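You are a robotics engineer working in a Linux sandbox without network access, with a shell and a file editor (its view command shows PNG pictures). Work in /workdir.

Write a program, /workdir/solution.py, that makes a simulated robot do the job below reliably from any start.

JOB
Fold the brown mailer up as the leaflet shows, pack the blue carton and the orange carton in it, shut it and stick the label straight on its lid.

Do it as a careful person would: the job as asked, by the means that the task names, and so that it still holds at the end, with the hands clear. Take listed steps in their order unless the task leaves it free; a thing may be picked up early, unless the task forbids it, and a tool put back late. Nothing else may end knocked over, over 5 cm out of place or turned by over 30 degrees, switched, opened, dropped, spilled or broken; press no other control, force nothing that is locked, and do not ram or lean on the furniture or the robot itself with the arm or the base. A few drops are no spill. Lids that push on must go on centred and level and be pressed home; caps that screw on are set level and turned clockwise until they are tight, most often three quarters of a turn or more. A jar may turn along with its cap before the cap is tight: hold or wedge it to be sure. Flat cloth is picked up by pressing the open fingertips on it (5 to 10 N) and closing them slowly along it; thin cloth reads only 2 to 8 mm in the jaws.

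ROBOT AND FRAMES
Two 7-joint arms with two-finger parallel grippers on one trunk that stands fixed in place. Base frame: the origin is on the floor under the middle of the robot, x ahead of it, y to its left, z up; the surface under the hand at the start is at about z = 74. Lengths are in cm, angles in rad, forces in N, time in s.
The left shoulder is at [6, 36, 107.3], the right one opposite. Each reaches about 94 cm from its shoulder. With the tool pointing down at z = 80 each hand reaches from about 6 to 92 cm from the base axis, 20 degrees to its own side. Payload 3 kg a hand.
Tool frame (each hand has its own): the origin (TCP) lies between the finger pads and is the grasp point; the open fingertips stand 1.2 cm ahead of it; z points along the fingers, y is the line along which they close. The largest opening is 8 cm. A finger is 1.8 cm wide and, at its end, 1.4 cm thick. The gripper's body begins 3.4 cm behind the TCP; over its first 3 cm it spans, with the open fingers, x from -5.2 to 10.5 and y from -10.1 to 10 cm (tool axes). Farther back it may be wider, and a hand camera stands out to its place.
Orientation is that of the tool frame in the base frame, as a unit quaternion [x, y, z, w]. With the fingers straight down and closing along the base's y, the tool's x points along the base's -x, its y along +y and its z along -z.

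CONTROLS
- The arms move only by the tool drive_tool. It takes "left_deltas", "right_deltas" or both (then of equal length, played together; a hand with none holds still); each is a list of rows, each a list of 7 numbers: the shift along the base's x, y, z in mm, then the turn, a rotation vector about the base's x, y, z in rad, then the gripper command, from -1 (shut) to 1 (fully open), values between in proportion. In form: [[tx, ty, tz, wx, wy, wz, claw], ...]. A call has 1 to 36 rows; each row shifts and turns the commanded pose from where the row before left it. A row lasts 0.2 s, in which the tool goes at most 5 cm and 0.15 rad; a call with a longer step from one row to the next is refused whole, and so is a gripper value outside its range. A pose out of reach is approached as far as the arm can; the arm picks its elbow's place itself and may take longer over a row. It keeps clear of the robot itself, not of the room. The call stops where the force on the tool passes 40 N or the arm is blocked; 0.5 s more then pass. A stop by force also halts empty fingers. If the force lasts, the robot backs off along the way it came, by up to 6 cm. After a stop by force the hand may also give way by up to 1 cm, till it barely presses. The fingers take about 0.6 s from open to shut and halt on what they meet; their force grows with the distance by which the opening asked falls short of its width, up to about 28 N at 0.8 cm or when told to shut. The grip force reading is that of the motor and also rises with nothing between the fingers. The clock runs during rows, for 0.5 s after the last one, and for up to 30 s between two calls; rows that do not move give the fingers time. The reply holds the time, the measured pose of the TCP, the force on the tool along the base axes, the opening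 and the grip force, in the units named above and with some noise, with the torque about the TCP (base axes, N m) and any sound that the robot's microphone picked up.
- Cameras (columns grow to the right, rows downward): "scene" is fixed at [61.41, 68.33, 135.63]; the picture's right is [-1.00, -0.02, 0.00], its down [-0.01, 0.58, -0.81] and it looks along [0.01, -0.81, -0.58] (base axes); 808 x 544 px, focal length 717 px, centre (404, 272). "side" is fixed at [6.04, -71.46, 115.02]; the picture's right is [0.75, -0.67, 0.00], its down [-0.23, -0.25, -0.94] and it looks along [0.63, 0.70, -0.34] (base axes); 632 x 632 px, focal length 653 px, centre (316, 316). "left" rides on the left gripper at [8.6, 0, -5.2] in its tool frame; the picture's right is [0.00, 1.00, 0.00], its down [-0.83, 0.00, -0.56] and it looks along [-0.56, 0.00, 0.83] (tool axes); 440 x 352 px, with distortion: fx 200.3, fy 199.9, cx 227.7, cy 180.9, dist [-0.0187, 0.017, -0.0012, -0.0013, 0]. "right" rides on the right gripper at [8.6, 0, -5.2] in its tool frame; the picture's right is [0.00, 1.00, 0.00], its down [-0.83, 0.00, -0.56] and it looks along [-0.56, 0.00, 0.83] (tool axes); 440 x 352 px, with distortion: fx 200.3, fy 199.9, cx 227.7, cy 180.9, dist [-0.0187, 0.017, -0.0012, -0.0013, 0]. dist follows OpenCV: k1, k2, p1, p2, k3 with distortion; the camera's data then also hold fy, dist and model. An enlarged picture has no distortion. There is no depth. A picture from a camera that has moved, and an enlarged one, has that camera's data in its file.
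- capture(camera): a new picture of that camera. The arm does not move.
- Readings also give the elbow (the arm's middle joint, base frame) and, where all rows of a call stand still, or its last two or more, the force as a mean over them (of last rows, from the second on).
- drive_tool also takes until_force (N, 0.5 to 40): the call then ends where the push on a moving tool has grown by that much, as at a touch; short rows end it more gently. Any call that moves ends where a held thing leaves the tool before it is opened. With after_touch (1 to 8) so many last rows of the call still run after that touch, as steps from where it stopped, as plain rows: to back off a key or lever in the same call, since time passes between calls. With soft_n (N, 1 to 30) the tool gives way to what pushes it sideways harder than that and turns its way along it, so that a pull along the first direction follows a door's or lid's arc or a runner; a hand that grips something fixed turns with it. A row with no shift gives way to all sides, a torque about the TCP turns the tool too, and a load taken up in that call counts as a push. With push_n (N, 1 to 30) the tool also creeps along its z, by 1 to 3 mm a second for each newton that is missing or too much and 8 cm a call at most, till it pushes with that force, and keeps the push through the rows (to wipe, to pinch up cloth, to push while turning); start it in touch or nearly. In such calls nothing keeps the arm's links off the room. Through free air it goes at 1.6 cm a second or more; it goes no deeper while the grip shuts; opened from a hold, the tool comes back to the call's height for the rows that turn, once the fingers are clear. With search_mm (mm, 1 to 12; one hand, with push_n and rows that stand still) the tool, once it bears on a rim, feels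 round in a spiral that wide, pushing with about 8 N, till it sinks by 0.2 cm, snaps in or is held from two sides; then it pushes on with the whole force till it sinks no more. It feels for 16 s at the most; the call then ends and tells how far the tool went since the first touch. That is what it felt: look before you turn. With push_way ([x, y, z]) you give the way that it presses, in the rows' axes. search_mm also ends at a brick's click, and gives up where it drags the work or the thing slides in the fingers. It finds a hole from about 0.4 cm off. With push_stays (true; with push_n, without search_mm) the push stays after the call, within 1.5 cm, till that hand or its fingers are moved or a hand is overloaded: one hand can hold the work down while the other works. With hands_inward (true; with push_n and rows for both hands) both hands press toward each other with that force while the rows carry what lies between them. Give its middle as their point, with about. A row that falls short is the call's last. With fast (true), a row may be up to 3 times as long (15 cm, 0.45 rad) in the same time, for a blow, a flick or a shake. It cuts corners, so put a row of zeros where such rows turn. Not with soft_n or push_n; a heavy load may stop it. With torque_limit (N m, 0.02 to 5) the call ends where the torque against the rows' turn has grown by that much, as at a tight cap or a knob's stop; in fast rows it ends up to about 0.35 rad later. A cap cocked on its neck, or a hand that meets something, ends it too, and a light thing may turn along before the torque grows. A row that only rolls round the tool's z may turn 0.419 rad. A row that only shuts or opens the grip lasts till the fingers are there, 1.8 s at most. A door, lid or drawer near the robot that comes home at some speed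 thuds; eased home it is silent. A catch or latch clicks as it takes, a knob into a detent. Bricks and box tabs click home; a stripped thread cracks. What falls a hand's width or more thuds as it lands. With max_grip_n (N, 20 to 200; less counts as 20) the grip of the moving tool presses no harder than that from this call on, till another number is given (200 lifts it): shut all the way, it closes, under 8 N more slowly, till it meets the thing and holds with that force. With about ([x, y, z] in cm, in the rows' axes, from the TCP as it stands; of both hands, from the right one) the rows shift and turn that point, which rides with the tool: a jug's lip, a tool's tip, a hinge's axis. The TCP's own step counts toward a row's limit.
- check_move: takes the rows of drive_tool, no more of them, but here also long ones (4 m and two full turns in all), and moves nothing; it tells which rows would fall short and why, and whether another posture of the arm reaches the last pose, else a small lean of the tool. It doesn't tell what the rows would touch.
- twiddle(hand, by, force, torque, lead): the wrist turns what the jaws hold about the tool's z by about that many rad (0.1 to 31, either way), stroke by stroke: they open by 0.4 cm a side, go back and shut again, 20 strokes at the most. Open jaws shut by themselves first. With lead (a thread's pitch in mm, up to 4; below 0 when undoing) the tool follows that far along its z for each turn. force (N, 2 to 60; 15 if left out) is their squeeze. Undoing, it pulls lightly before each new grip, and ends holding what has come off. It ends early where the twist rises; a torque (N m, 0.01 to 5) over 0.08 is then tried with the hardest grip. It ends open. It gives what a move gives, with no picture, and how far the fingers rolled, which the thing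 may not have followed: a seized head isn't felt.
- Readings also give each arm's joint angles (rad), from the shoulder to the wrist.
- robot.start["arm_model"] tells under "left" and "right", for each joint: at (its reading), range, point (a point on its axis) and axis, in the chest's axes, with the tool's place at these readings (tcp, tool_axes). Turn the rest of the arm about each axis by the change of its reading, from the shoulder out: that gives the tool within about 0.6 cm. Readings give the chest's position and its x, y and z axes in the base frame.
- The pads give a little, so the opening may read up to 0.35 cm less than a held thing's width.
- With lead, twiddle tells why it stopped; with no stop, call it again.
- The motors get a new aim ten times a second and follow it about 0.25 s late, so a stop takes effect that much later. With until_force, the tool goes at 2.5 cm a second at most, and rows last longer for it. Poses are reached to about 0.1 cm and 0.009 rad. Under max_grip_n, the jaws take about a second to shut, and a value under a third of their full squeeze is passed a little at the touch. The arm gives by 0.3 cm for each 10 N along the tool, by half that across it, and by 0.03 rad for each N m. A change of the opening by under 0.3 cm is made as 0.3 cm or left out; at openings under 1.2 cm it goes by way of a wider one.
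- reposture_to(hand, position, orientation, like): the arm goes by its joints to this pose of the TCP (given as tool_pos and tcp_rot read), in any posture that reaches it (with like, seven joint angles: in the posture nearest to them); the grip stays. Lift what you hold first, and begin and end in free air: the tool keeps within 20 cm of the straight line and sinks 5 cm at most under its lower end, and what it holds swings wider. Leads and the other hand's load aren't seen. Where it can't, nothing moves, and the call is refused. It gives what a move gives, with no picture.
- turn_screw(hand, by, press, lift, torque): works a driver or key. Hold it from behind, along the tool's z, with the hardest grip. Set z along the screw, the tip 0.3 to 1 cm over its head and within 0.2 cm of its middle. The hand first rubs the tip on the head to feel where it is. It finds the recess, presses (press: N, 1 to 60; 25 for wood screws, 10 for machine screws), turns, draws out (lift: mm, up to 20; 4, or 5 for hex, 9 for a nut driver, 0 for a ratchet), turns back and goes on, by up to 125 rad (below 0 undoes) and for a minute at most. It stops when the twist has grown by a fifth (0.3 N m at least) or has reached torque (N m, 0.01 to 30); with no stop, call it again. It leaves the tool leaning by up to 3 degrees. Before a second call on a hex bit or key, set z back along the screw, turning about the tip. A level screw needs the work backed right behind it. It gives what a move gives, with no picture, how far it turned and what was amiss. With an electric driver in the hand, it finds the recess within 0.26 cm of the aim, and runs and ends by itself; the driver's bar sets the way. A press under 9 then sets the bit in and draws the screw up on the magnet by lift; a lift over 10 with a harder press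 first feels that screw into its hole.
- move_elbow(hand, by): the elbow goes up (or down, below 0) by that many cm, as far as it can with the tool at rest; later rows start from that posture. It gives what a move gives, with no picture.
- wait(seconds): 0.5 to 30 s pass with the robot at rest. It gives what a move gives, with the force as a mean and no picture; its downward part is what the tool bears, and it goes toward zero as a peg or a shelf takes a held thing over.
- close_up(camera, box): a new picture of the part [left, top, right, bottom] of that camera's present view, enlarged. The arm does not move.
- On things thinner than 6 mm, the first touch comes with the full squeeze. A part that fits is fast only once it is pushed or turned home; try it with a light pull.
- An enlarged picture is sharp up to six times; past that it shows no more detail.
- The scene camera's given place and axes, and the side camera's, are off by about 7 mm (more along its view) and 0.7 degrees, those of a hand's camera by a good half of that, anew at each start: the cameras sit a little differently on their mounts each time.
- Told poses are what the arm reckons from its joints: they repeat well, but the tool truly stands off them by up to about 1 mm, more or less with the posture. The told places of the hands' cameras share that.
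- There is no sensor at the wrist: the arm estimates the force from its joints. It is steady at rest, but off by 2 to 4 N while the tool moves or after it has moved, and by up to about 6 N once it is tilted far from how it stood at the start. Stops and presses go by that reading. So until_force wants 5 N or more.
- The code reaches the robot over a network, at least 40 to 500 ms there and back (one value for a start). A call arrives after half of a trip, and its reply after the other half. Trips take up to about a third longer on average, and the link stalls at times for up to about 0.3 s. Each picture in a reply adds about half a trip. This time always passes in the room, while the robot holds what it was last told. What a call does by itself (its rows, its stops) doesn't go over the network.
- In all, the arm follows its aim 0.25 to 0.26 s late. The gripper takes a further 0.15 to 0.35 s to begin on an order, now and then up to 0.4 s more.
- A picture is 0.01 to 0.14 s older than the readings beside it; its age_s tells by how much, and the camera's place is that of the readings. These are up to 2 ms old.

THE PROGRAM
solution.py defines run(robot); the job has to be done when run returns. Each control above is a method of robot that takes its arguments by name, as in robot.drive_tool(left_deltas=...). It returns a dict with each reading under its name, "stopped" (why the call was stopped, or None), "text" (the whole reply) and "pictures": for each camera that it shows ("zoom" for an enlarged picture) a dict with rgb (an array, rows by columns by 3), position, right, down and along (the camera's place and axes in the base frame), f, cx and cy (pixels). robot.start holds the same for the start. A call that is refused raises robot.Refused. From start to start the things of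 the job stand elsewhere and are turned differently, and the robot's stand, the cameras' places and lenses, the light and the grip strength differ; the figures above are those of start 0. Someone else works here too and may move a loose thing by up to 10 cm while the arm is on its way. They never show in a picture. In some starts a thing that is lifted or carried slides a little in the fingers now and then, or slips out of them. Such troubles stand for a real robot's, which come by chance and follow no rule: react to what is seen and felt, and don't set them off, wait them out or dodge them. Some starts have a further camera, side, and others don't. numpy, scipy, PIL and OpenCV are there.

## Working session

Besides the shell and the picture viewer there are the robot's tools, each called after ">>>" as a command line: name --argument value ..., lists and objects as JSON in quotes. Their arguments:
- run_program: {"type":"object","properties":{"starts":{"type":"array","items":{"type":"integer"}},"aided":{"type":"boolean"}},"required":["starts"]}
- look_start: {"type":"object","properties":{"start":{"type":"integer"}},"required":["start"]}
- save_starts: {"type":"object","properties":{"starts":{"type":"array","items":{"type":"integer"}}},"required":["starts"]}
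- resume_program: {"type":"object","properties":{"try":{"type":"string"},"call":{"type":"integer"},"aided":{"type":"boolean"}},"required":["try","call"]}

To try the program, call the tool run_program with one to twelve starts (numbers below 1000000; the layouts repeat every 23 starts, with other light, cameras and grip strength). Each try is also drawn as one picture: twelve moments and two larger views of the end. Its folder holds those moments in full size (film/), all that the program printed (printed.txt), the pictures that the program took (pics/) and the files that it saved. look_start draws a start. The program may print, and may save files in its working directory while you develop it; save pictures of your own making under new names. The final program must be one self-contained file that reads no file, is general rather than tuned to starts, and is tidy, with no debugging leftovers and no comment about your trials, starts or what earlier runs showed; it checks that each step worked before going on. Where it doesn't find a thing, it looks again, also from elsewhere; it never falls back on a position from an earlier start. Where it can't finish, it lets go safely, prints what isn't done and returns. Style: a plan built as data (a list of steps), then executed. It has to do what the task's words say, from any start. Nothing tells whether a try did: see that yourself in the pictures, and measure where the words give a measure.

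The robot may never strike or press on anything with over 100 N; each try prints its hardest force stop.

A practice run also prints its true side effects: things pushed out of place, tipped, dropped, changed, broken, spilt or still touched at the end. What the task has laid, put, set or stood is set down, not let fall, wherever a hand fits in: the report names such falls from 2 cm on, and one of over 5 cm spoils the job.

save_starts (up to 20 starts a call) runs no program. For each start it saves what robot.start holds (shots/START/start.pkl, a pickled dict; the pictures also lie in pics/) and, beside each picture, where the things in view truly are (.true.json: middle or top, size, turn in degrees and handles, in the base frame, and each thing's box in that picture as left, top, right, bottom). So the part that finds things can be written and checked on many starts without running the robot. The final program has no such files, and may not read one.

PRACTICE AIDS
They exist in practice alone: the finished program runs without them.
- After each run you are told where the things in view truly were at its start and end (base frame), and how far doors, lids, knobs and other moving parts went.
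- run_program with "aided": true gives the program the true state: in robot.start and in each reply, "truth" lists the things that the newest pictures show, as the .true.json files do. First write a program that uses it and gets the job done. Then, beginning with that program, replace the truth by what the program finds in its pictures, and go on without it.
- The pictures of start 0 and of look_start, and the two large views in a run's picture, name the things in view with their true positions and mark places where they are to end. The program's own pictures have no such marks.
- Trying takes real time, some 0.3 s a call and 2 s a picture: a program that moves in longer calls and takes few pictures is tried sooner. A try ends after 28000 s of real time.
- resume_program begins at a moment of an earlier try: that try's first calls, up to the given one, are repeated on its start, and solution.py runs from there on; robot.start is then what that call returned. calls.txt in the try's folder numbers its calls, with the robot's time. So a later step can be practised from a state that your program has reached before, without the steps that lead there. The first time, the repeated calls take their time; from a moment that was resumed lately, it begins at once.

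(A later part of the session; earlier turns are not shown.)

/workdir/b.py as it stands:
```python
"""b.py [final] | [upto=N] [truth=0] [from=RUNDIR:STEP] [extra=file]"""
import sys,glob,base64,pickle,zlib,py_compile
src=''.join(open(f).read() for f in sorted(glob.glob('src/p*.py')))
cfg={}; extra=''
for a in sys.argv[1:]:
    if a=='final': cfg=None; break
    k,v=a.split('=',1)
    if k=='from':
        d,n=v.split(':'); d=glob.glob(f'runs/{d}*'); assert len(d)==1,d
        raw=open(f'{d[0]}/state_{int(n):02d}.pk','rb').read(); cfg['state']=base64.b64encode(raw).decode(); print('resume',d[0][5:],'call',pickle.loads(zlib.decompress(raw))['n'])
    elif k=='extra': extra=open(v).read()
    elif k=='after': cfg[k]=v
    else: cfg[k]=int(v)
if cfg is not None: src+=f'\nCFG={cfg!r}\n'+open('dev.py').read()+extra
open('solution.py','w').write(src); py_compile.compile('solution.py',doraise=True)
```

```bash
cd /workdir && ls && wc -l src/*.py dev.py b.py && cat src/p1.py src/p2.py
```

```text
__pycache__
arms.py
b.py
ch.py
dev.py
dry.py
e1.py
e10.py
e11.py
e12.py
e13.py
e14.py
e15.py
e16.py
e17.py
e18.py
e19.py
e2.py
e20.py
e21.py
e22.py
e23.py
e24.py
e25.py
e26.py
e27.py
e3.py
e4.py
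e5.py
e6.py
e7.py
e8.py
e9.py
ex.py
geom.py
ka.py
kin.py
lay.py
lg.py
lib.py
mk.sh
mon.py
ortho.py
pics
runs
s1.py
s2.py
shots
show.py
solution.py
src
start0
t1.py
t10.py
t11.py
t12.py
t13.py
t14.py
t15.py
t16.py
t17.py
t18.py
t19.py
t2.py
t3.py
t4.py
t5.py
t6.py
t7.py
t8.py
t9.py
tr.py
v
  110 src/p1.py
   69 src/p2.py
  171 src/p3.py
  108 src/p4.py
  118 src/p5.py
  204 src/p6.py
  123 src/p7.py
  428 src/p8.py
   63 src/p9.py
   99 dev.py
   15 b.py
 1508 total
"""Fold a mailer box, pack two cartons in it, shut it and stick a label on its lid.

Lengths are in cm, angles in degrees. Most hand poses are written in the frame of
the thing that is worked on. The mailer's frame has its origin on the table under
the middle of the floor panel, x to the right along the long side, y toward the
lid and z up. Poses are written for the right hand and mirrored for the left one.
"""
import math
import re
from collections import namedtuple
from contextlib import suppress
from functools import partial

import cv2
import numpy as np
from scipy import ndimage
from scipy.spatial.transform import Rotation

HANDS = ("left", "right")
SIGN = {"left": -1, "right": 1}
OTHER = {"left": "right", "right": "left"}
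X, Y, Z = np.eye(3)


class Trouble(Exception):
    """A step did not come out as it should."""


# ---------------------------------------------------------------- frames and poses

def vec(*values):
    return np.array(values, float)


def cos_sin(angle):
    return math.cos(math.radians(angle)), math.sin(math.radians(angle))


def wrap(angle, period=360):
    return (angle + period / 2) % period - period / 2


def about(axis, angle):
    return Rotation.from_rotvec(np.asarray(axis) * math.radians(angle))


def steps(first, last, stride):
    """Evenly spaced values from first to last, at most a stride apart."""
    return np.linspace(first, last, 1 + max(1, math.ceil(abs(last - first) / stride)))


def attitude(yaw=0, lean_x=0, lean_y=0):
    """A downward hand turned by yaw, its wrist leaning toward the base's x and y."""
    lean = Rotation.from_rotvec(np.radians([-lean_y, lean_x, 0]))
    return lean * about(Z, yaw) * about(Y, 180)


def yaw_and_lean(hand, rot):
    """The arguments of attitude, with the yaw on the branch this hand's wrist can take."""
    up = -rot.apply(Z)
    across = math.hypot(up[0], up[1])
    lean = up[:2] / max(across, 1e-12) * math.degrees(math.atan2(across, up[2]))
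    ahead = -(Rotation.from_rotvec(np.radians([lean[1], -lean[0], 0])) * rot).apply(X)
    middle = 65 * SIGN[hand]
    return vec(middle + wrap(math.degrees(math.atan2(ahead[1], ahead[0])) - middle), *lean)


class Pose(namedtuple("Pose", "at rot gap")):
    """Place and orientation of the tool, and the opening of its fingers."""

    def shifted(self, x=0, y=0, z=0):
        return self._replace(at=self.at + vec(x, y, z))

    def level(self, z):
        return self._replace(at=vec(self.at[0], self.at[1], z))

    def opened(self, gap):
        return self._replace(gap=gap)

    def turned(self, turn, pivot):
        return Pose(pivot + turn.apply(self.at - pivot), turn * self.rot, self.gap)

    def on(self, hand):
        """A right-hand pose as it is for this hand."""
        if hand == "right":
            return self
        flip = np.diag([-1.0, 1, 1])
        rot = Rotation.from_matrix(flip @ self.rot.as_matrix() @ np.diag([1.0, -1, 1]))
        return Pose(flip @ self.at, rot, self.gap)


class Frame:
    """An upright frame, given by the x, y, z and yaw of a thing's state."""

    def __init__(self, x, y, z, yaw, **_):
        self.origin, self.turn = vec(x, y, z), about(Z, yaw)

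    def point(self, points):
        return self.origin + self.turn.apply(points)

    def local_point(self, points):
        return self.turn.inv().apply(points - self.origin)

    def pose(self, pose):
        return Pose(self.point(pose.at), self.turn * pose.rot, pose.gap)

    def local_pose(self, pose):
        return Pose(self.local_point(pose.at), self.turn.inv() * pose.rot, pose.gap)


# ---------------------------------------------------------------- shapes of the things

CARD = 0.3
CARTON = (4.6, 6.8, 2.2)
LABEL = (5.0, 7.5)
FEEDER_HEIGHT = 7.5

Panel = namedtuple("Panel", "parent hinge axis corners")


def prism(outline, low, high):
    return np.array([(x, y, z) for z in (low, high) for x, y in outline], float)


def rectangle(left, right, front, back):
    return [(left, front), (right, front), (right, back), (left, back)]


def cut_blank():
    """The mailer's convex panels as they lie flat, each hinged to an earlier one."""
    panels = {}

    def add(name, parent, hinge, axis, outline):
        panels[name] = Panel(parent, vec(*hinge, CARD / 2), vec(*axis, 0), prism(outline, 0, CARD))

    add("floor", None, (0, 0), (1, 0), rectangle(-8.87, 8.87, -5.42, 5.42))
    add("front", "floor", (0, -5.42), (-1, 0), rectangle(-8.55, 8.55, -10.7, -5.42))
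    add("back", "floor", (0, 5.42), (1, 0), rectangle(-8.55, 8.55, 5.42, 10.7))
    add("lid", "back", (0, 10.7), (1, 0), rectangle(-7.75, 7.75, 10.7, 21.15))
    tuck = [(7.25, 21.15), (7.25, 23.6), (7.07, 24.5), (6.58, 25.23), (5.85, 25.72), (4.95, 25.9)]
    add("tuck", "lid", (0, 21.15), (1, 0), [(s * x, y) for s in (1, -1) for x, y in tuck])
    ear = [(8.55, 5.7), (13.15, 5.7), (13.55, 6.1), (13.55, 8.9), (11, 10.4), (8.55, 10.5)]
    wing = [(7.75, 20.65), (12.1, 19.05), (12.1, 15.5), (11.1, 13.6), (9.35, 11.6), (7.75, 10.8)]
    inner = [(14.83, -5.2), (20.1, -4.85), (20.1, 4.85), (14.83, 5.2)]
    for side, s in SIGN.items():
        for name, parent, hinge, outline in (
                ("front ear", "front", 8.55, [(x, -y) for x, y in ear]),
                ("back ear", "back", 8.55, ear),
                ("outer", "floor", 8.87, rectangle(8.87, 14.07, -5.55, 5.55)),
                ("top", f"{side} outer", 14.07, rectangle(14.07, 14.83, -5.2, 5.2)),
                ("inner", f"{side} top", 14.83, inner),
                ("wing", "lid", 7.75, wing)):
            add(f"{side} {name}", parent, (s * hinge, 0), (0, -s), [(s * x, y) for x, y in outline])
    return panels


PANELS = cut_blank()


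def mailer_solids(state):
    """The corners of every panel in the base frame; the state holds the folds by name."""
    frame = Frame(state["x"], state["y"], state["z"], state["yaw"])
    placed = {None: (frame.turn.as_matrix(), frame.origin)}
    solids = []
    for name, panel in PANELS.items():
        turn, origin = placed[panel.parent]
        fold = cv2.Rodrigues(panel.axis * math.radians(state.get(name, 0)))[0]
        turn, origin = turn @ fold, origin + turn @ (panel.hinge - fold @ panel.hinge)
        placed[name] = turn, origin
        solids.append(panel.corners @ turn.T + origin)
    return solids


def block(width, length, height):
    """The solids function of a plain block that stands on its frame's origin."""
    corners = prism(rectangle(-width / 2, width / 2, -length / 2, length / 2), 0, height)
    return lambda state: [Frame(**state).point(corners)]
```

```bash
cd /workdir && cat src/p5.py src/p6.py
```

```text
# ---------------------------------------------------------------- the arms

ROW_TIME = 0.2
ROWS_PER_CALL = 36


def shoulder(hand):
    return vec(6, -36 * SIGN[hand])


def blend(hand, first, last, share):
    """A pose on the way between two poses; the fingers take their last opening at once."""
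    start, end = yaw_and_lean(hand, first.rot), yaw_and_lean(hand, last.rot)
    return Pose(first.at + (last.at - first.at) * share,
                attitude(*(start + (end - start) * share)), last.gap)


def duration(hand, first, last, speed, spin):
    turns = [blend(hand, first, last, share).rot for share in np.linspace(0, 1, 7)]
    sharpest = max((b * a.inv()).magnitude() for a, b in zip(turns, turns[1:]))
    return max(np.linalg.norm(last.at - first.at) / speed, math.degrees(sharpest) * 6 / spin)


def row(first, last):
    shift, turn = (last.at - first.at) * 10, (last.rot * first.rot.inv()).as_rotvec()
    return [float(value) for value in (*shift, *turn, np.clip(last.gap / 4 - 1, -1, 1))]


class Arms:
    """Takes the hands through poses of the base frame and keeps the newest readings."""

    def __init__(self, robot):
        self.robot, self.reading, self.clicks = robot, robot.start, 0
        self.aim = {hand: self.pose(hand) for hand in HANDS}

    def pose(self, hand):
        return Pose(vec(*self.reading[f"{hand}_tool_pos"]),
                    Rotation.from_quat(self.reading[f"{hand}_tcp_rot"]),
                    self.reading[f"{hand}_grip_width"])

    def settle(self, hand):
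        """Count the next rows from where the hand really is."""
        self.aim[hand] = self.pose(hand).opened(self.aim[hand].gap)

    def call(self, control, **arguments):
        """Run one control; returns why it ended early, if it did."""
        try:
            reply = control(**arguments)
        except self.robot.Refused as refusal:
            raise Trouble(f"the robot refused: {refusal}") from None
        self.reading = {**self.reading, **reply}
        self.clicks += str(reply.get("heard")).count("click")
        return reply["stopped"] or ("a pose is out of reach" if "out of reach" in reply["text"] else None)

    def move(self, ways, speed=22, spin=42, dwell=0, **options):
        """Take each hand through its list of poses, the hands keeping step with each other."""
        track = [{hand: self.aim[hand] for hand in ways}]
        for index in range(max(map(len, ways.values()))):
            legs = {hand: (hand, track[-1][hand], way[min(index, len(way) - 1)])
                    for hand, way in ways.items()}
            seconds = max(duration(*leg, speed, spin) for leg in legs.values())
            track += [{hand: blend(*leg, share) for hand, leg in legs.items()}
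                      for share in steps(0, 1, ROW_TIME / max(seconds, 1e-3))[1:]]
        track += track[-1:] * round(dwell / ROW_TIME)
        for first in range(0, len(track) - 1, ROWS_PER_CALL):
            part = track[first:first + ROWS_PER_CALL + 1]
            rows = {f"{hand}_deltas": [row(a[hand], b[hand]) for a, b in zip(part, part[1:])]
                    for hand in ways}
            stop = self.call(self.robot.drive_tool, **rows, **options)
            self.aim.update(part[-1])
            if stop:
                for hand in ways:
                    self.settle(hand)
                if "left the tool" not in stop:
                    raise Trouble(stop)
                rest = track[first + int(re.search(r"row (\d+)", stop)[1]):]
                self.move({hand: [poses[hand] for poses in rest] for hand in ways},
                          speed, spin, **options)
                return

    def feel(self, hand, goal, speed=1.5):
        """Move toward the goal until the hand meets something; tells whether it did."""
        try:
            self.move({hand: [goal]}, speed, until_force=6)
        except Trouble:
            return True
        return False

    def press(self, hand, force, seconds, way=-Z):
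        """Push with this force, and keep pushing after the call."""
        rows = [row(self.aim[hand], self.aim[hand])] * min(round(seconds / ROW_TIME), ROWS_PER_CALL)
        stop = self.call(self.robot.drive_tool, **{f"{hand}_deltas": rows}, push_n=force,
                         push_way=[float(part) for part in way], push_stays=True)
        self.settle(hand)
        if stop:
            raise Trouble(stop)

    def ease_off(self, hand, rise=2.5):
        """End a push by lifting the hand."""
        self.move({hand: [self.aim[hand].shifted(z=rise)]}, 10, dwell=0.2)
        self.settle(hand)

    def wait(self, seconds):
        self.call(self.robot.wait, seconds=seconds)

    def square_elbow(self, hand):
        """Bring the elbow back over the line from shoulder to hand, if it has drifted."""
        joints, aim = self.reading[f"{hand}_joint angles"], self.aim[hand]
        if abs(joints[2]) < 0.3:
            return
        out = aim.at[:2] - shoulder(hand)
        bearing = math.atan2(out[1], out[0])
        roll = bearing - math.radians(yaw_and_lean(hand, aim.rot)[0])
        like = [SIGN[hand] * bearing, 0.2, 0, 1.95, 0, 1.0, SIGN[hand] * roll]
        self.call(self.robot.reposture_to, hand=hand, position=aim.at.tolist(),
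                  orientation=aim.rot.as_quat().tolist(), like=like)
        self.settle(hand)

# ---------------------------------------------------------------- hand poses for the folds
# All in the mailer's frame and for the right hand. A fold is 0 when flat and 90 when upright.

FLOOR_EDGE = 5.42
LID_HINGE = vec(0, 5.42, 5.43)
OUTER, INNER = -1, 1


def stance(yaw=0, out=0, back=0):
    """A downward hand, camera in front at yaw 0 and outside at 90, leaning out and back."""
    return about(Z, 90) * attitude(yaw, back, -out)


def fingertips(gap, fingers=(OUTER, INNER), thickness=1.35):
    """The corners of these fingers' end blocks, in the tool frame."""
    return np.array([(x, finger * (gap / 2 + y), z) for finger in fingers
                     for x in (-0.9, 0.9) for y in (0, thickness) for z in (-0.4, 1.2)])


def touching(point, normal, rot, gap=0, corners=None, soft=0.3):
    """The pose in which the foremost of these corners rest on a plane, near the point."""
    corners = rot.apply(fingertips(gap) if corners is None else corners)
    heights = corners @ normal
    weights = np.exp((heights.min() - heights) / soft)
    contact = weights @ corners / weights.sum()
    return Pose(point - contact + normal * (contact @ normal - heights.min()), rot, gap)


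def on_wall(end, fold, x, reach):
    """A point on the outside of the front (end -1) or back (end 1) wall, and its normal."""
    c, s = cos_sin(fold)
    normal = vec(0, end * s, -c)
    return vec(x, end * (FLOOR_EDGE + reach * c), CARD / 2 + reach * s) + normal * CARD / 2, normal


def on_lid(fold, x, reach, inward=0):
    c, s = cos_sin(fold)
    return LID_HINGE + vec(x, -reach * s - inward * c, reach * c - inward * s)


def on_card(x, y, rot):
    """Open fingertips on a panel that lies flat."""
    return touching(vec(x, y, CARD), Z, rot, 8)


HOME = Pose(vec(24, 0, 20), stance(90, out=20), 8)
SIDEWAYS = stance(-90, out=68)
ON_FLOOR = on_card(0, -0.8, stance(back=-8))
ON_FLAP = on_card(17, 0, stance(90, out=24))


def ramp(fold):
    """Closed fingers that raise the overhanging front wall from below."""
    lean = np.interp(fold, [40, 110], [25, 35])
    rot = stance(back=-lean)
    if fold < 90 - lean:
        depth = np.interp(fold, [0, 60], [2.2, 1.5])
        return Pose(on_wall(-1, fold, 3, 5.28)[0] - rot.apply([-0.9, 0, 1.2 - depth]), rot, 0)
    return touching(*on_wall(-1, fold, 3, np.interp(fold, [65, 110], [4.05, 4.2])), rot)


def wall_grip(x, fold=88, out=0):
    """Fingers shut on the front wall."""
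    c, s = cos_sin(fold)
    return Pose(vec(x, -FLOOR_EDGE - 4 * c, CARD / 2 + 4 * s),
                about(X, 90 - fold) * stance(90, out), 0)


def under_wing(fold):
    """Closed fingers that come from the side and raise the back wall by the lid's wing."""
    pose = touching(*on_wall(1, fold, 0, 11.9), SIDEWAYS)
    return pose.shifted(x=11.5 - pose.at[0])


def behind_wing(fold):
    """The same with open fingers, whose back pad gets close to the wing's crease."""
    rot = SIDEWAYS * about(Z, np.interp(fold, [90, 140], [0, 20]))
    contact = on_wall(1, fold, 0, np.interp(fold, [40, 85, 130], [12.5, 11, 8.3]))
    pose = touching(*contact, rot, 8, fingertips(8, [INNER]))
    return pose.shifted(x=np.interp(fold, [90, 140], [9.9, 10.2]) - pose.at[0])


def over_back_wall(fold):
    return touching(*on_wall(1, fold, 1, 4.3), stance(90, back=25))


def on_ear(end, fold, wall):
    """A finger that sweeps the front (end -1) or back (end 1) ear inward."""
    wall = np.interp(fold, [0, 25, 75, 105, 150], [wall, 90, 88, wall + 2, wall])
    (cw, sw), (c, s) = cos_sin(wall), cos_sin(fold)
    up, inward = vec(0, end * cw, sw), vec(0, -end * sw, cw)
    along, normal = c * X + s * inward, s * X - c * inward
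    if end < 0:
        rot, gap, corners = stance(0, 17, -3), 0, fingertips(0)
        height = np.interp(fold, [30, 105, 150], [1.7, 2.6, 2.2])
    else:
        rot = stance(np.interp(fold, [0, 25, 55, 85, 145], [62, 50, 33, 23, 13]),
                     np.interp(fold, [0, 25, 55, 100], [29, 24, 15, 10]),
                     -np.interp(fold, [0, 25, 100, 145], [13, 19, 16, 18]))
        gap, corners, height = 8, fingertips(8, [OUTER]), 2.2
    point = vec(8.55, end * FLOOR_EDGE, CARD / 2) + (height + 0.7) * up + 3.6 * along
    pose = touching(point + normal * CARD / 2, normal, rot, gap, corners, 0.6)
    return pose.level(height - CARD / 2 - rot.apply(corners)[:, 2].min())


def on_flap(turn, reach, y):
    """A point on the outside of the inner wall, once that has turned so far, and its normal."""
    def heading(angle):
        c, s = cos_sin(angle)
        return vec(c, 0, s)

    outer, normal = min(turn, 90), heading(turn - 90)
    crease = vec(8.87, y, CARD / 2) + 5.2 * heading(outer) + 0.76 * heading((outer + turn) / 2)
    return crease + reach * heading(turn) + normal * CARD / 2, normal


def flap_hook(turn):
    """The outer finger under the side flap, raising it and bending it over the ears."""
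    rot = stance(out=np.interp(turn, [0, 65, 110, 180], [42, 22, 18, 20]))
    gap = np.interp(turn, [30, 90], [4.5, 2.2])
    reach = np.interp(turn, [0, 90, 130, 180], [3.7, 3.8, 3.6, 3.1])
    return touching(*on_flap(turn, reach, -0.6), rot, gap, fingertips(gap, [OUTER], 0.7))


def flap_roll(turn):
    """The inner finger rolls the inner wall down while the outer one backs the outer wall."""
    rot, gap = stance(out=np.interp(turn, [80, 120, 190, 250], [22, 14, 12, 0])), 3.0
    contact = on_flap(turn, np.interp(turn, [220, 260], [3.7, 3.05]), -0.4)
    for _ in range(6):
        pose = touching(*contact, rot, gap, fingertips(gap, [INNER]), 0.4)
        pad = (pose.at + rot.apply(fingertips(gap, [OUTER], 0.7)))[:, 0].min()
        gap = max(gap + np.interp(turn, [185, 220], [9.8, 9.1]) - pad, 4.6 if turn < 190 else 1.1)
    return pose


def astride_side(x, out, gap):
    """Fingers on both faces of a doubled side wall."""
    return Pose(vec(x, -0.4, 3.1), stance(out=out), gap)


def lid_nudge(way, lean):
    """Closed fingers that push the upright lid forward (way 1) or backward (-1) by its wing."""
    return touching(on_lid(way * lean, 9.3, 7.8, -way * CARD / 2),
                    on_lid(way * lean, 0, 0, -way) - LID_HINGE, stance(90, out=26))


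def on_wing(fold):
    """The front finger of a sideways hand, sweeping the wing forward."""
    lid = np.interp(fold, [-5, 10, 70, 100, 130], [-5, 5, 2, -6, -10])
    c, s = cos_sin(fold)
    normal = s * X - c * (on_lid(lid, 0, 0, 1) - LID_HINGE)
    point = on_lid(lid, 7.75 + 3.2 * c, 6.6, 3.2 * s) + normal * CARD / 2
    return touching(point, normal, SIDEWAYS, 7, fingertips(7, [OUTER]), 0.5)


def wing_squeeze(gap):
    """Both fingers squeeze the folded wing against the lid."""
    return Pose(vec(6.1, on_lid(-6, 0, 6.6, (gap - CARD) / 2)[1], on_wing(140).at[2]), SIDEWAYS, gap)


def on_tuck(lid, fold, reach):
    """A point on the outside of the tuck flap, and its normal."""
    c, s = cos_sin(lid + fold)
    normal = vec(0, c, s)
    return on_lid(lid, 0, 10.45) + reach * vec(0, -s, c) + normal * CARD / 2, normal


def tuck_sweep(fold):
    contact = on_tuck(np.interp(fold, [-5, 10], [-5, 6]), fold, 3.1)
    pose = touching(*contact, SIDEWAYS, 7, fingertips(7, [OUTER]), 0.5)
    return pose.shifted(x=6.2 - pose.at[0])


def steer(lid, fold, lean=None):
    """The front fingertip on the tuck flap, the back one on the lid or, with lean, above it."""
    tip = on_tuck(lid, fold, 2.7)[0]
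    span = on_lid(lid, 0, 5, -CARD / 2) - tip
    lean = math.degrees(math.atan2(-span[2], span[1])) if lean is None else lean
    gap, (c, s) = np.linalg.norm(span), cos_sin(lean)
    return Pose(tip + vec(-1, gap / 2 * c + 1.2 * s, 1.2 * c - gap / 2 * s), stance(90, back=lean), gap)


def lid_push(lid):
    """The back fingertip alone pushes the lid down."""
    return Pose(on_lid(lid, -1, 5, -CARD / 2) + vec(0, -4, 1.2), stance(90), 8)


BACKSTOP = touching(vec(5.3, 5.57, 4.1), Y, about(Z, 22) * SIDEWAYS, soft=0.1)


def label_laying(share, x, hang, lean=38):
    """The label's free end touches the shut lid at share 0; at 1 it lies on it."""
    c, s = cos_sin(lean)
    top, clearance = LID_HINGE[2] + CARD / 2, 1.2 * c + 1.35 * s + 0.15
    end = LABEL[1] / 2 - 0.2
    first = vec(x, end - hang * s, top + hang * c)
    last = vec(x, end - hang + clearance / c * (1 - s), top + clearance)
    return Pose(first + (last - first) * share, about(X, lean) * stance(90), 0)


def dab(x, y):
    """Closed fingers that come from the back and side and rest on the shut lid."""
    return touching(vec(x, y, LID_HINGE[2] + CARD / 2), Z, about(Z, 35) * stance(90, out=52))
```

```bash
cd /workdir && cat src/p7.py src/p9.py && cat dev.py b.py
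```

```text
# ---------------------------------------------------------------- where to work

FACING = -90
OVERHANG_SETBACK = 6.9
SPIN_CENTRE = vec(0, 6.3, 0)
SPIN_CIRCLE = [(23.5 * c, 6.3 + 23.5 * s) for c, s in map(cos_sin, range(0, 360, 15))]
NOOKS = {"front": (13.55, -5.55), "back": (13.55, 5.55), "tuck": (7.25, 21.15)}
NOOK_PAIRS = [("front", "back"), ("back", "front"), ("front", "tuck"), ("tuck", "front")]
HAND_OUTLINE = np.array([(x, y, 0) for x in (-2.9, 2.9) for y in steps(-10.3, 10.3, 2.5)]
                        + [(x, y, 0) for x in steps(-5.3, 11.3, 2.5) for y in (-1.5, 1.5)])

# What the mailer and the hands sweep over, at the table's edge and at the bench: first
# at the height of tall things, then also at the height of the cartons.
EDGE_SWEEP = [SPIN_CIRCLE, rectangle(-29.5, 0, -3, 3), rectangle(-22, 22, -11, 11)]
BENCH_SWEEP = [rectangle(-32, 32, -6, 5), rectangle(-27, 27, -11, 16)]
EDGE_LOW_SWEEP = [SPIN_CIRCLE, rectangle(0, 30, 12, 20)]
BENCH_LOW_SWEEP = [rectangle(-22, 24, -12, 13)]


def room_left(taken):
    return ndimage.distance_transform_edt(~taken) * CELL


def swept(outlines, *states):
    """The cells under these outlines as their frame goes straight from state to state."""
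    return footprint([np.vstack([Frame(**state).point(prism(outline, 0, 0)) for state in states])
                      for outline in outlines])


def slide_route(box, site):
    """The flat mailer's states as it is first shifted, then turned on the spot, to the site."""
    start, end = (Frame(**state).point(SPIN_CENTRE) for state in (box, site))
    shifts = steps(0, 1, 1.5 / max(np.linalg.norm(end - start), 0.1))
    turns = steps(0, wrap(site["yaw"] - box["yaw"]), 4)[1:]
    marks = [(start + (end - start) * share, box["yaw"]) for share in shifts]
    marks += [(end, box["yaw"] + turn) for turn in turns]
    return [dict(zip("xyz", centre - about(Z, yaw).apply(SPIN_CENTRE)), yaw=yaw) for centre, yaw in marks]


def slide_sweep(box, site):
    shifted = [state for state in slide_route(box, site) if state["yaw"] == box["yaw"]]
    return swept([panel.corners[:, :2] for panel in PANELS.values()], shifted[0], shifted[-1])


def carton_keep_out(box, site, bench):
    """Where no carton may lie: in the way of the work, or to be fetched past the upright lid."""
    lid = Frame(**bench).point([12, 6, 0])[:2] - shoulder("right")
    out = GRID - shoulder("right")
    reach = np.linalg.norm(out, axis=2)
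    along, beside = out @ lid / reach, out @ [lid[1], -lid[0]] / reach
    return (slide_sweep(box, site) | swept(EDGE_LOW_SWEEP, site) | swept(BENCH_LOW_SWEEP, site, bench)
            | ((along < reach) & (beside < 8)) | (reach > 82))


def choose_sites(box, edge, obstacles, cartons):
    """The mailer's place at the table's edge, and its place for the later folds: the bench."""
    choices = []
    for y in range(-30, 7, 2):
        site = dict(x=edge + OVERHANG_SETBACK, y=y, z=box["z"], yaw=FACING)
        needed = slide_sweep(box, site) | swept(EDGE_SWEEP, site)
        for x in {max(site["x"], x) for x in range(54, 63, 2)}:
            bench = dict(site, x=x)
            blocked = (needed | swept(BENCH_SWEEP, site, bench)) & obstacles
            room = value_at(room_left(carton_keep_out(box, site, bench)),
                            np.array([[carton["x"], carton["y"]] for carton in cartons]))
            cost = blocked.sum() + 0.5 * abs(y) + abs(x - 58) + 2 * (room < 4).sum()
            choices.append((cost, site, bench))
    return min(choices, key=lambda choice: choice[0])[1:]


def comfort(hand, pose, room):
    """By about how many cm an upright, low hand keeps within reach and off tall things."""
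    reach = np.linalg.norm(pose.at[:2] - shoulder(hand))
    yaw = yaw_and_lean(hand, pose.rot)[0] * SIGN[hand]
    clearance = value_at(room, pose.at + pose.rot.apply(HAND_OUTLINE)).min()
    return min(reach - 35, 82 - reach, (yaw + 50) / 5, (200 - yaw) / 5, clearance - 1)


def in_nook(nook, side, yaw, slack):
    """Closed fingertips on the table, in a concave corner of the flat mailer's outline."""
    (x, y), rot = NOOKS[nook], stance(yaw)
    size = np.abs(rot.apply(fingertips(0))).max(0)
    return Pose(vec(SIGN[side] * (x + size[0] + slack), y + np.sign(y) * (size[1] + slack), 1.2), rot, 0)


def choose_cage(route, edge, room):
    """The two opposite nooks by which the hands take the mailer farthest along its route.

    Returns each hand's nook, side and yaw, and the part of the route that they cover.
    """
    frames = [Frame(**state) for state in route]

    def merit(margins):
        margins = np.minimum.accumulate(margins)
        return (margins >= 0).sum(), margins[margins >= 0].min(initial=10)

    def best_hold(hand, nook, side):
        holds = []
        for yaw in (0, 90, 180, 270):
            poses = [frame.pose(in_nook(nook, side, yaw, 0.2)) for frame in frames]
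            margins = [min(comfort(hand, pose, room), 5 * (pose.at[0] - edge)) for pose in poses]
            holds.append(((nook, side, yaw), margins, np.array([pose.at for pose in poses])))
        return max(holds, key=lambda hold: merit(hold[1]))

    cages = []
    for nooks in NOOK_PAIRS:
        for hands in (HANDS, HANDS[::-1]):
            holds = {hand: best_hold(hand, nook, side) for hand, nook, side in zip(hands, nooks, HANDS)}
            abreast = (holds["left"][2] - holds["right"][2])[:, 1] - 18
            margins = np.min([holds["left"][1], holds["right"][1], abreast], 0)
            cages.append((merit(margins), {hand: holds[hand][0] for hand in HANDS}))
    (count, _), cage = max(cages, key=lambda cage: cage[0])
    if count < 2:
        raise Trouble("there is no room for the fingers beside the mailer")
    return cage, route[:count]


def carton_grip(carton, room):
    """The right hand's grip across the carton's short side, from the roomier end."""
    grips = [Frame(**carton).pose(Pose(about(Z, yaw).apply([0, -0.4, 2]), stance(yaw), 7)) for yaw in (0, 180)]
    return max(grips, key=lambda grip: min(comfort("right", grip, room), 3)
               - abs(yaw_and_lean("right", grip.rot)[0] - 30) / 200)

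# ---------------------------------------------------------------- the plan

Step = namedtuple("Step", "title action done tries", defaults=(3,))


def make_plan(job):
    """The steps in their order, each with the test that tells whether it has been achieved."""
    def folded(least, *panels):
        return lambda: all(job.box.get(panel, 0) > least for panel in panels)

    plan = [Step("find the things", job.survey, lambda: job.keep_out is not None)]
    plan += [Step(f"move the {colour} carton aside", partial(job.park, colour), partial(job.out_of_the_way, colour))
             for colour in CARTON_SLOTS]
    plan += [
        Step("slide the mailer to the table's edge", job.slide, lambda: job.is_at(job.site, 0.8, 2, 3), 8),
        Step("fold the front wall up", job.fold_front, folded(76, "front")),
        Step("raise the back wall", job.raise_back, folded(28, "back")),
        Step("fold the back wall up", job.crease_back, folded(74, "back")),
        Step("draw the mailer to the bench", job.carry, lambda: job.is_at(job.bench, 3, 3, 5)),
    ]
    plan += [Step(f"fold the {side} ears in", partial(job.fold_ears, side),
                  folded(70, f"{side} front ear", f"{side} back ear")) for side in HANDS[::-1]]
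    plan += [Step(f"fold and lock the {side} side", partial(job.fold_side, side), partial(job.side_is_locked, side))
             for side in HANDS]
    plan += [Step(f"pack the {colour} carton", partial(job.pack, colour), partial(job.is_packed, colour))
             for colour in CARTON_SLOTS]
    plan += [Step(f"fold the {side} wing", partial(job.fold_wing, side), folded(72, f"{side} wing"))
             for side in HANDS]
    plan += [
        Step("shut the lid", job.shut_lid, folded(82, "lid")),
        Step("stick the label on", job.stick_label, job.label_is_on),
    ]
    return plan


def carry_out(job, step):
    """Try a step until it is seen to be achieved."""
    for _ in range(step.tries):
        if step.done():
            return
        try:
            step.action()
        except Trouble as trouble:
            print(f"Could not {step.title} this time: {trouble}.")
            job.let_go()
        job.look()
    if not step.done():
        raise Trouble("every try has failed")


def run(robot):
    job = Job(robot)
    plan = make_plan(job)
    for number, step in enumerate(plan):
        try:
            carry_out(job, step)
        except Trouble as trouble:
            print(f"Stopped: {trouble}. Not done: {'; '.join(step.title for step in plan[number:])}.")
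            with suppress(Trouble):
                job.let_go()
            return
    print("The mailer is folded, packed, shut and labelled.")

# ======================================================== development hooks (never in the final file)
import pickle, base64, zlib, sys, time, traceback
np.set_printoptions(precision=2, suppress=True, linewidth=220)
TRACE = open('trace.pk', 'wb')
LOG = open('log.txt', 'w', buffering=1)
def log(*a): print(*a, file=LOG)
LONG = {'front': 'front wall', 'back': 'back wall', 'lid': 'lid', 'tuck': 'tuck flap'}
SHORT = {'front': 'fw', 'back': 'bw', 'lid': 'l', 'tuck': 'tf'}
for _s in HANDS:
    for _k, _v, _a in (('front ear',) * 2 + ('fe',), ('back ear',) * 2 + ('be',), ('outer', 'outer wall', 'o'), ('top', 'wall top', 't'), ('inner', 'inner wall', 'i'), ('wing', 'lid wing', 'w')):
        LONG[f'{_s} {_k}'] = f'{_s} {_v}'; SHORT[f'{_s} {_k}'] = _s[0].upper() + _a
class Spy:
    def __init__(s, robot):
        s.r, s.start, s.Refused, s.n, s.truth, s.said, s.pics = robot, robot.start, robot.Refused, 0, {}, {}, []
        s.note(robot.start)
    def note(s, r):
        s.t = r.get('t', getattr(s, 't', 0))
        for t in r.get('truth') or []: s.truth[t['name'].replace('brown mailer ', '')] = dict(t, t=s.t)
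    def folds(s): return {k: s.truth[v]['now'] for k, v in LONG.items() if v in s.truth}
    def state(s, name, z=74):
        t = s.truth[name]; return dict(x=t['centre'][0], y=t['centre'][1], z=z, yaw=t['yaw'])
    def __getattr__(s, name):
        f = getattr(s.r, name)
        def g(**kw):
            s.n += 1; fr = sys._getframe(1); where = []
            while fr:
                if isinstance(fr.f_locals.get('self'), Job) and fr.f_code.co_name not in ('move', 'capture', '<listcomp>', '<dictcomp>'): where.append(f'{fr.f_code.co_name}:{fr.f_lineno}')
                fr = fr.f_back
            try: r = f(**kw)
            except s.Refused as e: log(s.n, 'REFUSED', where[:2], e); raise
            s.note(r); txt = ''
            pickle.dump(dict(n=s.n, where=where, kw=kw, r={k: v for k, v in r.items() if k not in ('pictures', 'truth', 'text')}), TRACE); TRACE.flush()
            if name in ('capture', 'close_up'): s.pics.append((kw['camera'], next(iter(r['pictures'].values())), s.n))
            else:
                for h in HANDS:
                    if h + '_deltas' in kw or kw.get('hand') == h or np.linalg.norm(r[h + '_ft_force']) > 8:
                        txt += f" {h[0].upper()}{np.round(r[h + '_ft_force']).astype(int).tolist()}w{r[h + '_grip_width']:.1f}".replace(', ', ',')
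            now = {SHORT[k]: round(v) for k, v in s.folds().items()}
            for k, a in (('brown mailer', 'M'), ('blue carton', 'B'), ('orange carton', 'O'), ('label', 'Lb')):
                if k in s.truth:
                    m = s.truth[k]; now[a] = f"({m['centre'][0]},{m['centre'][1]},{m['centre'][2] - 74:.1f},{m['yaw']:.0f}" + (f",t{m['tilt']}" if m.get('tilt') else '') + ')'
            ch = ' '.join(f'{k}={v}' for k, v in now.items() if s.said.get(k, 0) != v); s.said = now
            short = [l for l in r['text'].split('\n') if 'out of reach' in l]
            if txt or ch or name not in ('capture', 'close_up'):
                log(f"{s.n} {s.t:.0f}s {'<'.join(where[:2])}{txt} {ch}", *([f"STOP {r['stopped']}"] if r['stopped'] else []), *short, *([f"HEARD {r['heard']}"] if r.get('heard') else []))
            if r['stopped'] and ('its limit' in r['stopped'] or 'blocked' in r['stopped']) and CFG.get('stoppics', 1):
                for c in ('scene', 'side'):
                    with suppress(s.Refused): s.r.capture(camera=c); s.n += 1
            return r
        return g
def err(s, t, per=360): return vec(s['x'] - t['x'], s['y'] - t['y'], wrap(s['yaw'] - t['yaw'], per))
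def save(name, **d): open(name, 'wb').write(zlib.compress(pickle.dumps(d), 1))
KEEP = ('mounts', 'box', 'site', 'bench', 'label', 'cartons', 'table', 'edge', 'obstacles', 'keep_out', 'surveys')
class Dev(Job):
    def dump(s, tag, **more):
        r = s.robot; save(f'{tag}_{r.n:03d}.pk', pics=r.pics, truth=r.truth, mounts=s.mounts, step=getattr(s, 'title', ''), reading={k: v for k, v in s.arms.reading.items() if k != 'pictures'}, **more); r.pics = []
    def survey(s):
        try: Job.survey(s)
        finally: s.dump('survey')
        r = s.robot
        if 'brown mailer' in r.truth:
            log('SURVEY box', err(s.box, r.state('brown mailer')), *[err(s.cartons[c], r.state(c + ' carton'), 180) for c in s.cartons if c + ' carton' in r.truth], 'label', err(s.label, r.state('label')) if 'label' in r.truth else None)
        log('  edge', s.edge, 'site', s.site, 'bench', s.bench['x'])
    def look(s):
        r = s.robot; expected = dict(s.box); r.pics = []
        try: Job.look(s)
        finally:
            if CFG.get('scene', 1): s.capture('scene')
            s.dump('look', expected=expected, found=dict(s.box))
        if 'brown mailer' in r.truth:
            true = {**r.state('brown mailer'), **r.folds()}
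            log('LOOK', s.title, '| err', err(s.box, true), ' '.join(f"{SHORT[k]}={true[k]:.0f}({s.box.get(k, 0) - true[k]:+.0f})" for k in r.folds() if abs(true[k]) > 2 or abs(s.box.get(k, 0)) > 2))
            if CFG.get('truth', 1): s.box.update(true)
    if CFG.get('truth', 1):
        def is_packed(s, c): return np.abs(Frame(**s.box).local_point(vec(*s.robot.truth[c + ' carton']['centre'])) - [0, 0, 1.4]).clip(0).dot([1 / 9, 1 / 5, 1]) < 1.3
        def label_is_on(s): return 'label' in s.robot.truth and np.linalg.norm(Frame(**s.box).local_point(vec(*s.robot.truth['label']['centre'])) - [3, 0, 5.6]) < 2
def run(robot):
    spy = Spy(robot)
    if 'left_tool_pos' not in spy.start: spy.start = {**robot.wait(seconds=.5), 'pictures': {}}
    job = Dev(spy); plan = make_plan(job); first = 0
    if 'state' in CFG:
        st = pickle.loads(zlib.decompress(base64.b64decode(CFG['state']))); first = st['step']; spy.n = st['n'] + 1; spy.truth = {**st['truth'], **spy.truth}
        spy.said = {}; job.__dict__.update(st['job'])
        job.title = 'resume'; job.look()
        if 'after' in CFG: exec(CFG['after'], globals(), dict(job=job))
    for number, step in list(enumerate(plan))[first:CFG.get('upto', 99)]:
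        job.title = step.title; log(f'== {number} {step.title} (call {spy.n})')
        save(f'state_{number:02d}.pk', step=number, n=spy.n, truth=spy.truth, job={k: v for k, v in job.__dict__.items() if k not in ('robot', 'arms', 'views', 'survey_views')}, aim={h: tuple(p) for h, p in job.arms.aim.items()})
        try: carry_out(job, step._replace(tries=min(step.tries, CFG.get('tries', 99)) if step.tries <= 3 else step.tries))
        except Trouble as trouble:
            log('GAVE UP', step.title, trouble); print('GAVE UP', step.title, trouble); return
        except Exception: log(traceback.format_exc()); print('CRASH'); return
    save(f'state_{number + 1:02d}.pk', step=number + 1, n=spy.n, truth=spy.truth, job={k: v for k, v in job.__dict__.items() if k not in ('robot', 'arms', 'views', 'survey_views')}, aim={h: tuple(p) for h, p in job.arms.aim.items()})
    log('END', spy.t); print('END')
_print = print
def print(*a, **k):
    if 'file' not in k: _print('PRINT', *a, file=LOG)
    if 'file' in k or not str(a[0]).startswith('Could'): _print(*a, **k)
"""b.py [final] | [upto=N] [truth=0] [from=RUNDIR:STEP] [extra=file]"""
import sys,glob,base64,pickle,zlib,py_compile
src=''.join(open(f).read() for f in sorted(glob.glob('src/p*.py')))
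cfg={}; extra=''
for a in sys.argv[1:]:
    if a=='final': cfg=None; break
    k,v=a.split('=',1)
    if k=='from':
        d,n=v.split(':'); d=glob.glob(f'runs/{d}*'); assert len(d)==1,d
        raw=open(f'{d[0]}/state_{int(n):02d}.pk','rb').read(); cfg['state']=base64.b64encode(raw).decode(); print('resume',d[0][5:],'call',pickle.loads(zlib.decompress(raw))['n'])
    elif k=='extra': extra=open(v).read()
    elif k=='after': cfg[k]=v
    else: cfg[k]=int(v)
if cfg is not None: src+=f'\nCFG={cfg!r}\n'+open('dev.py').read()+extra
open('solution.py','w').write(src); py_compile.compile('solution.py',doraise=True)
```

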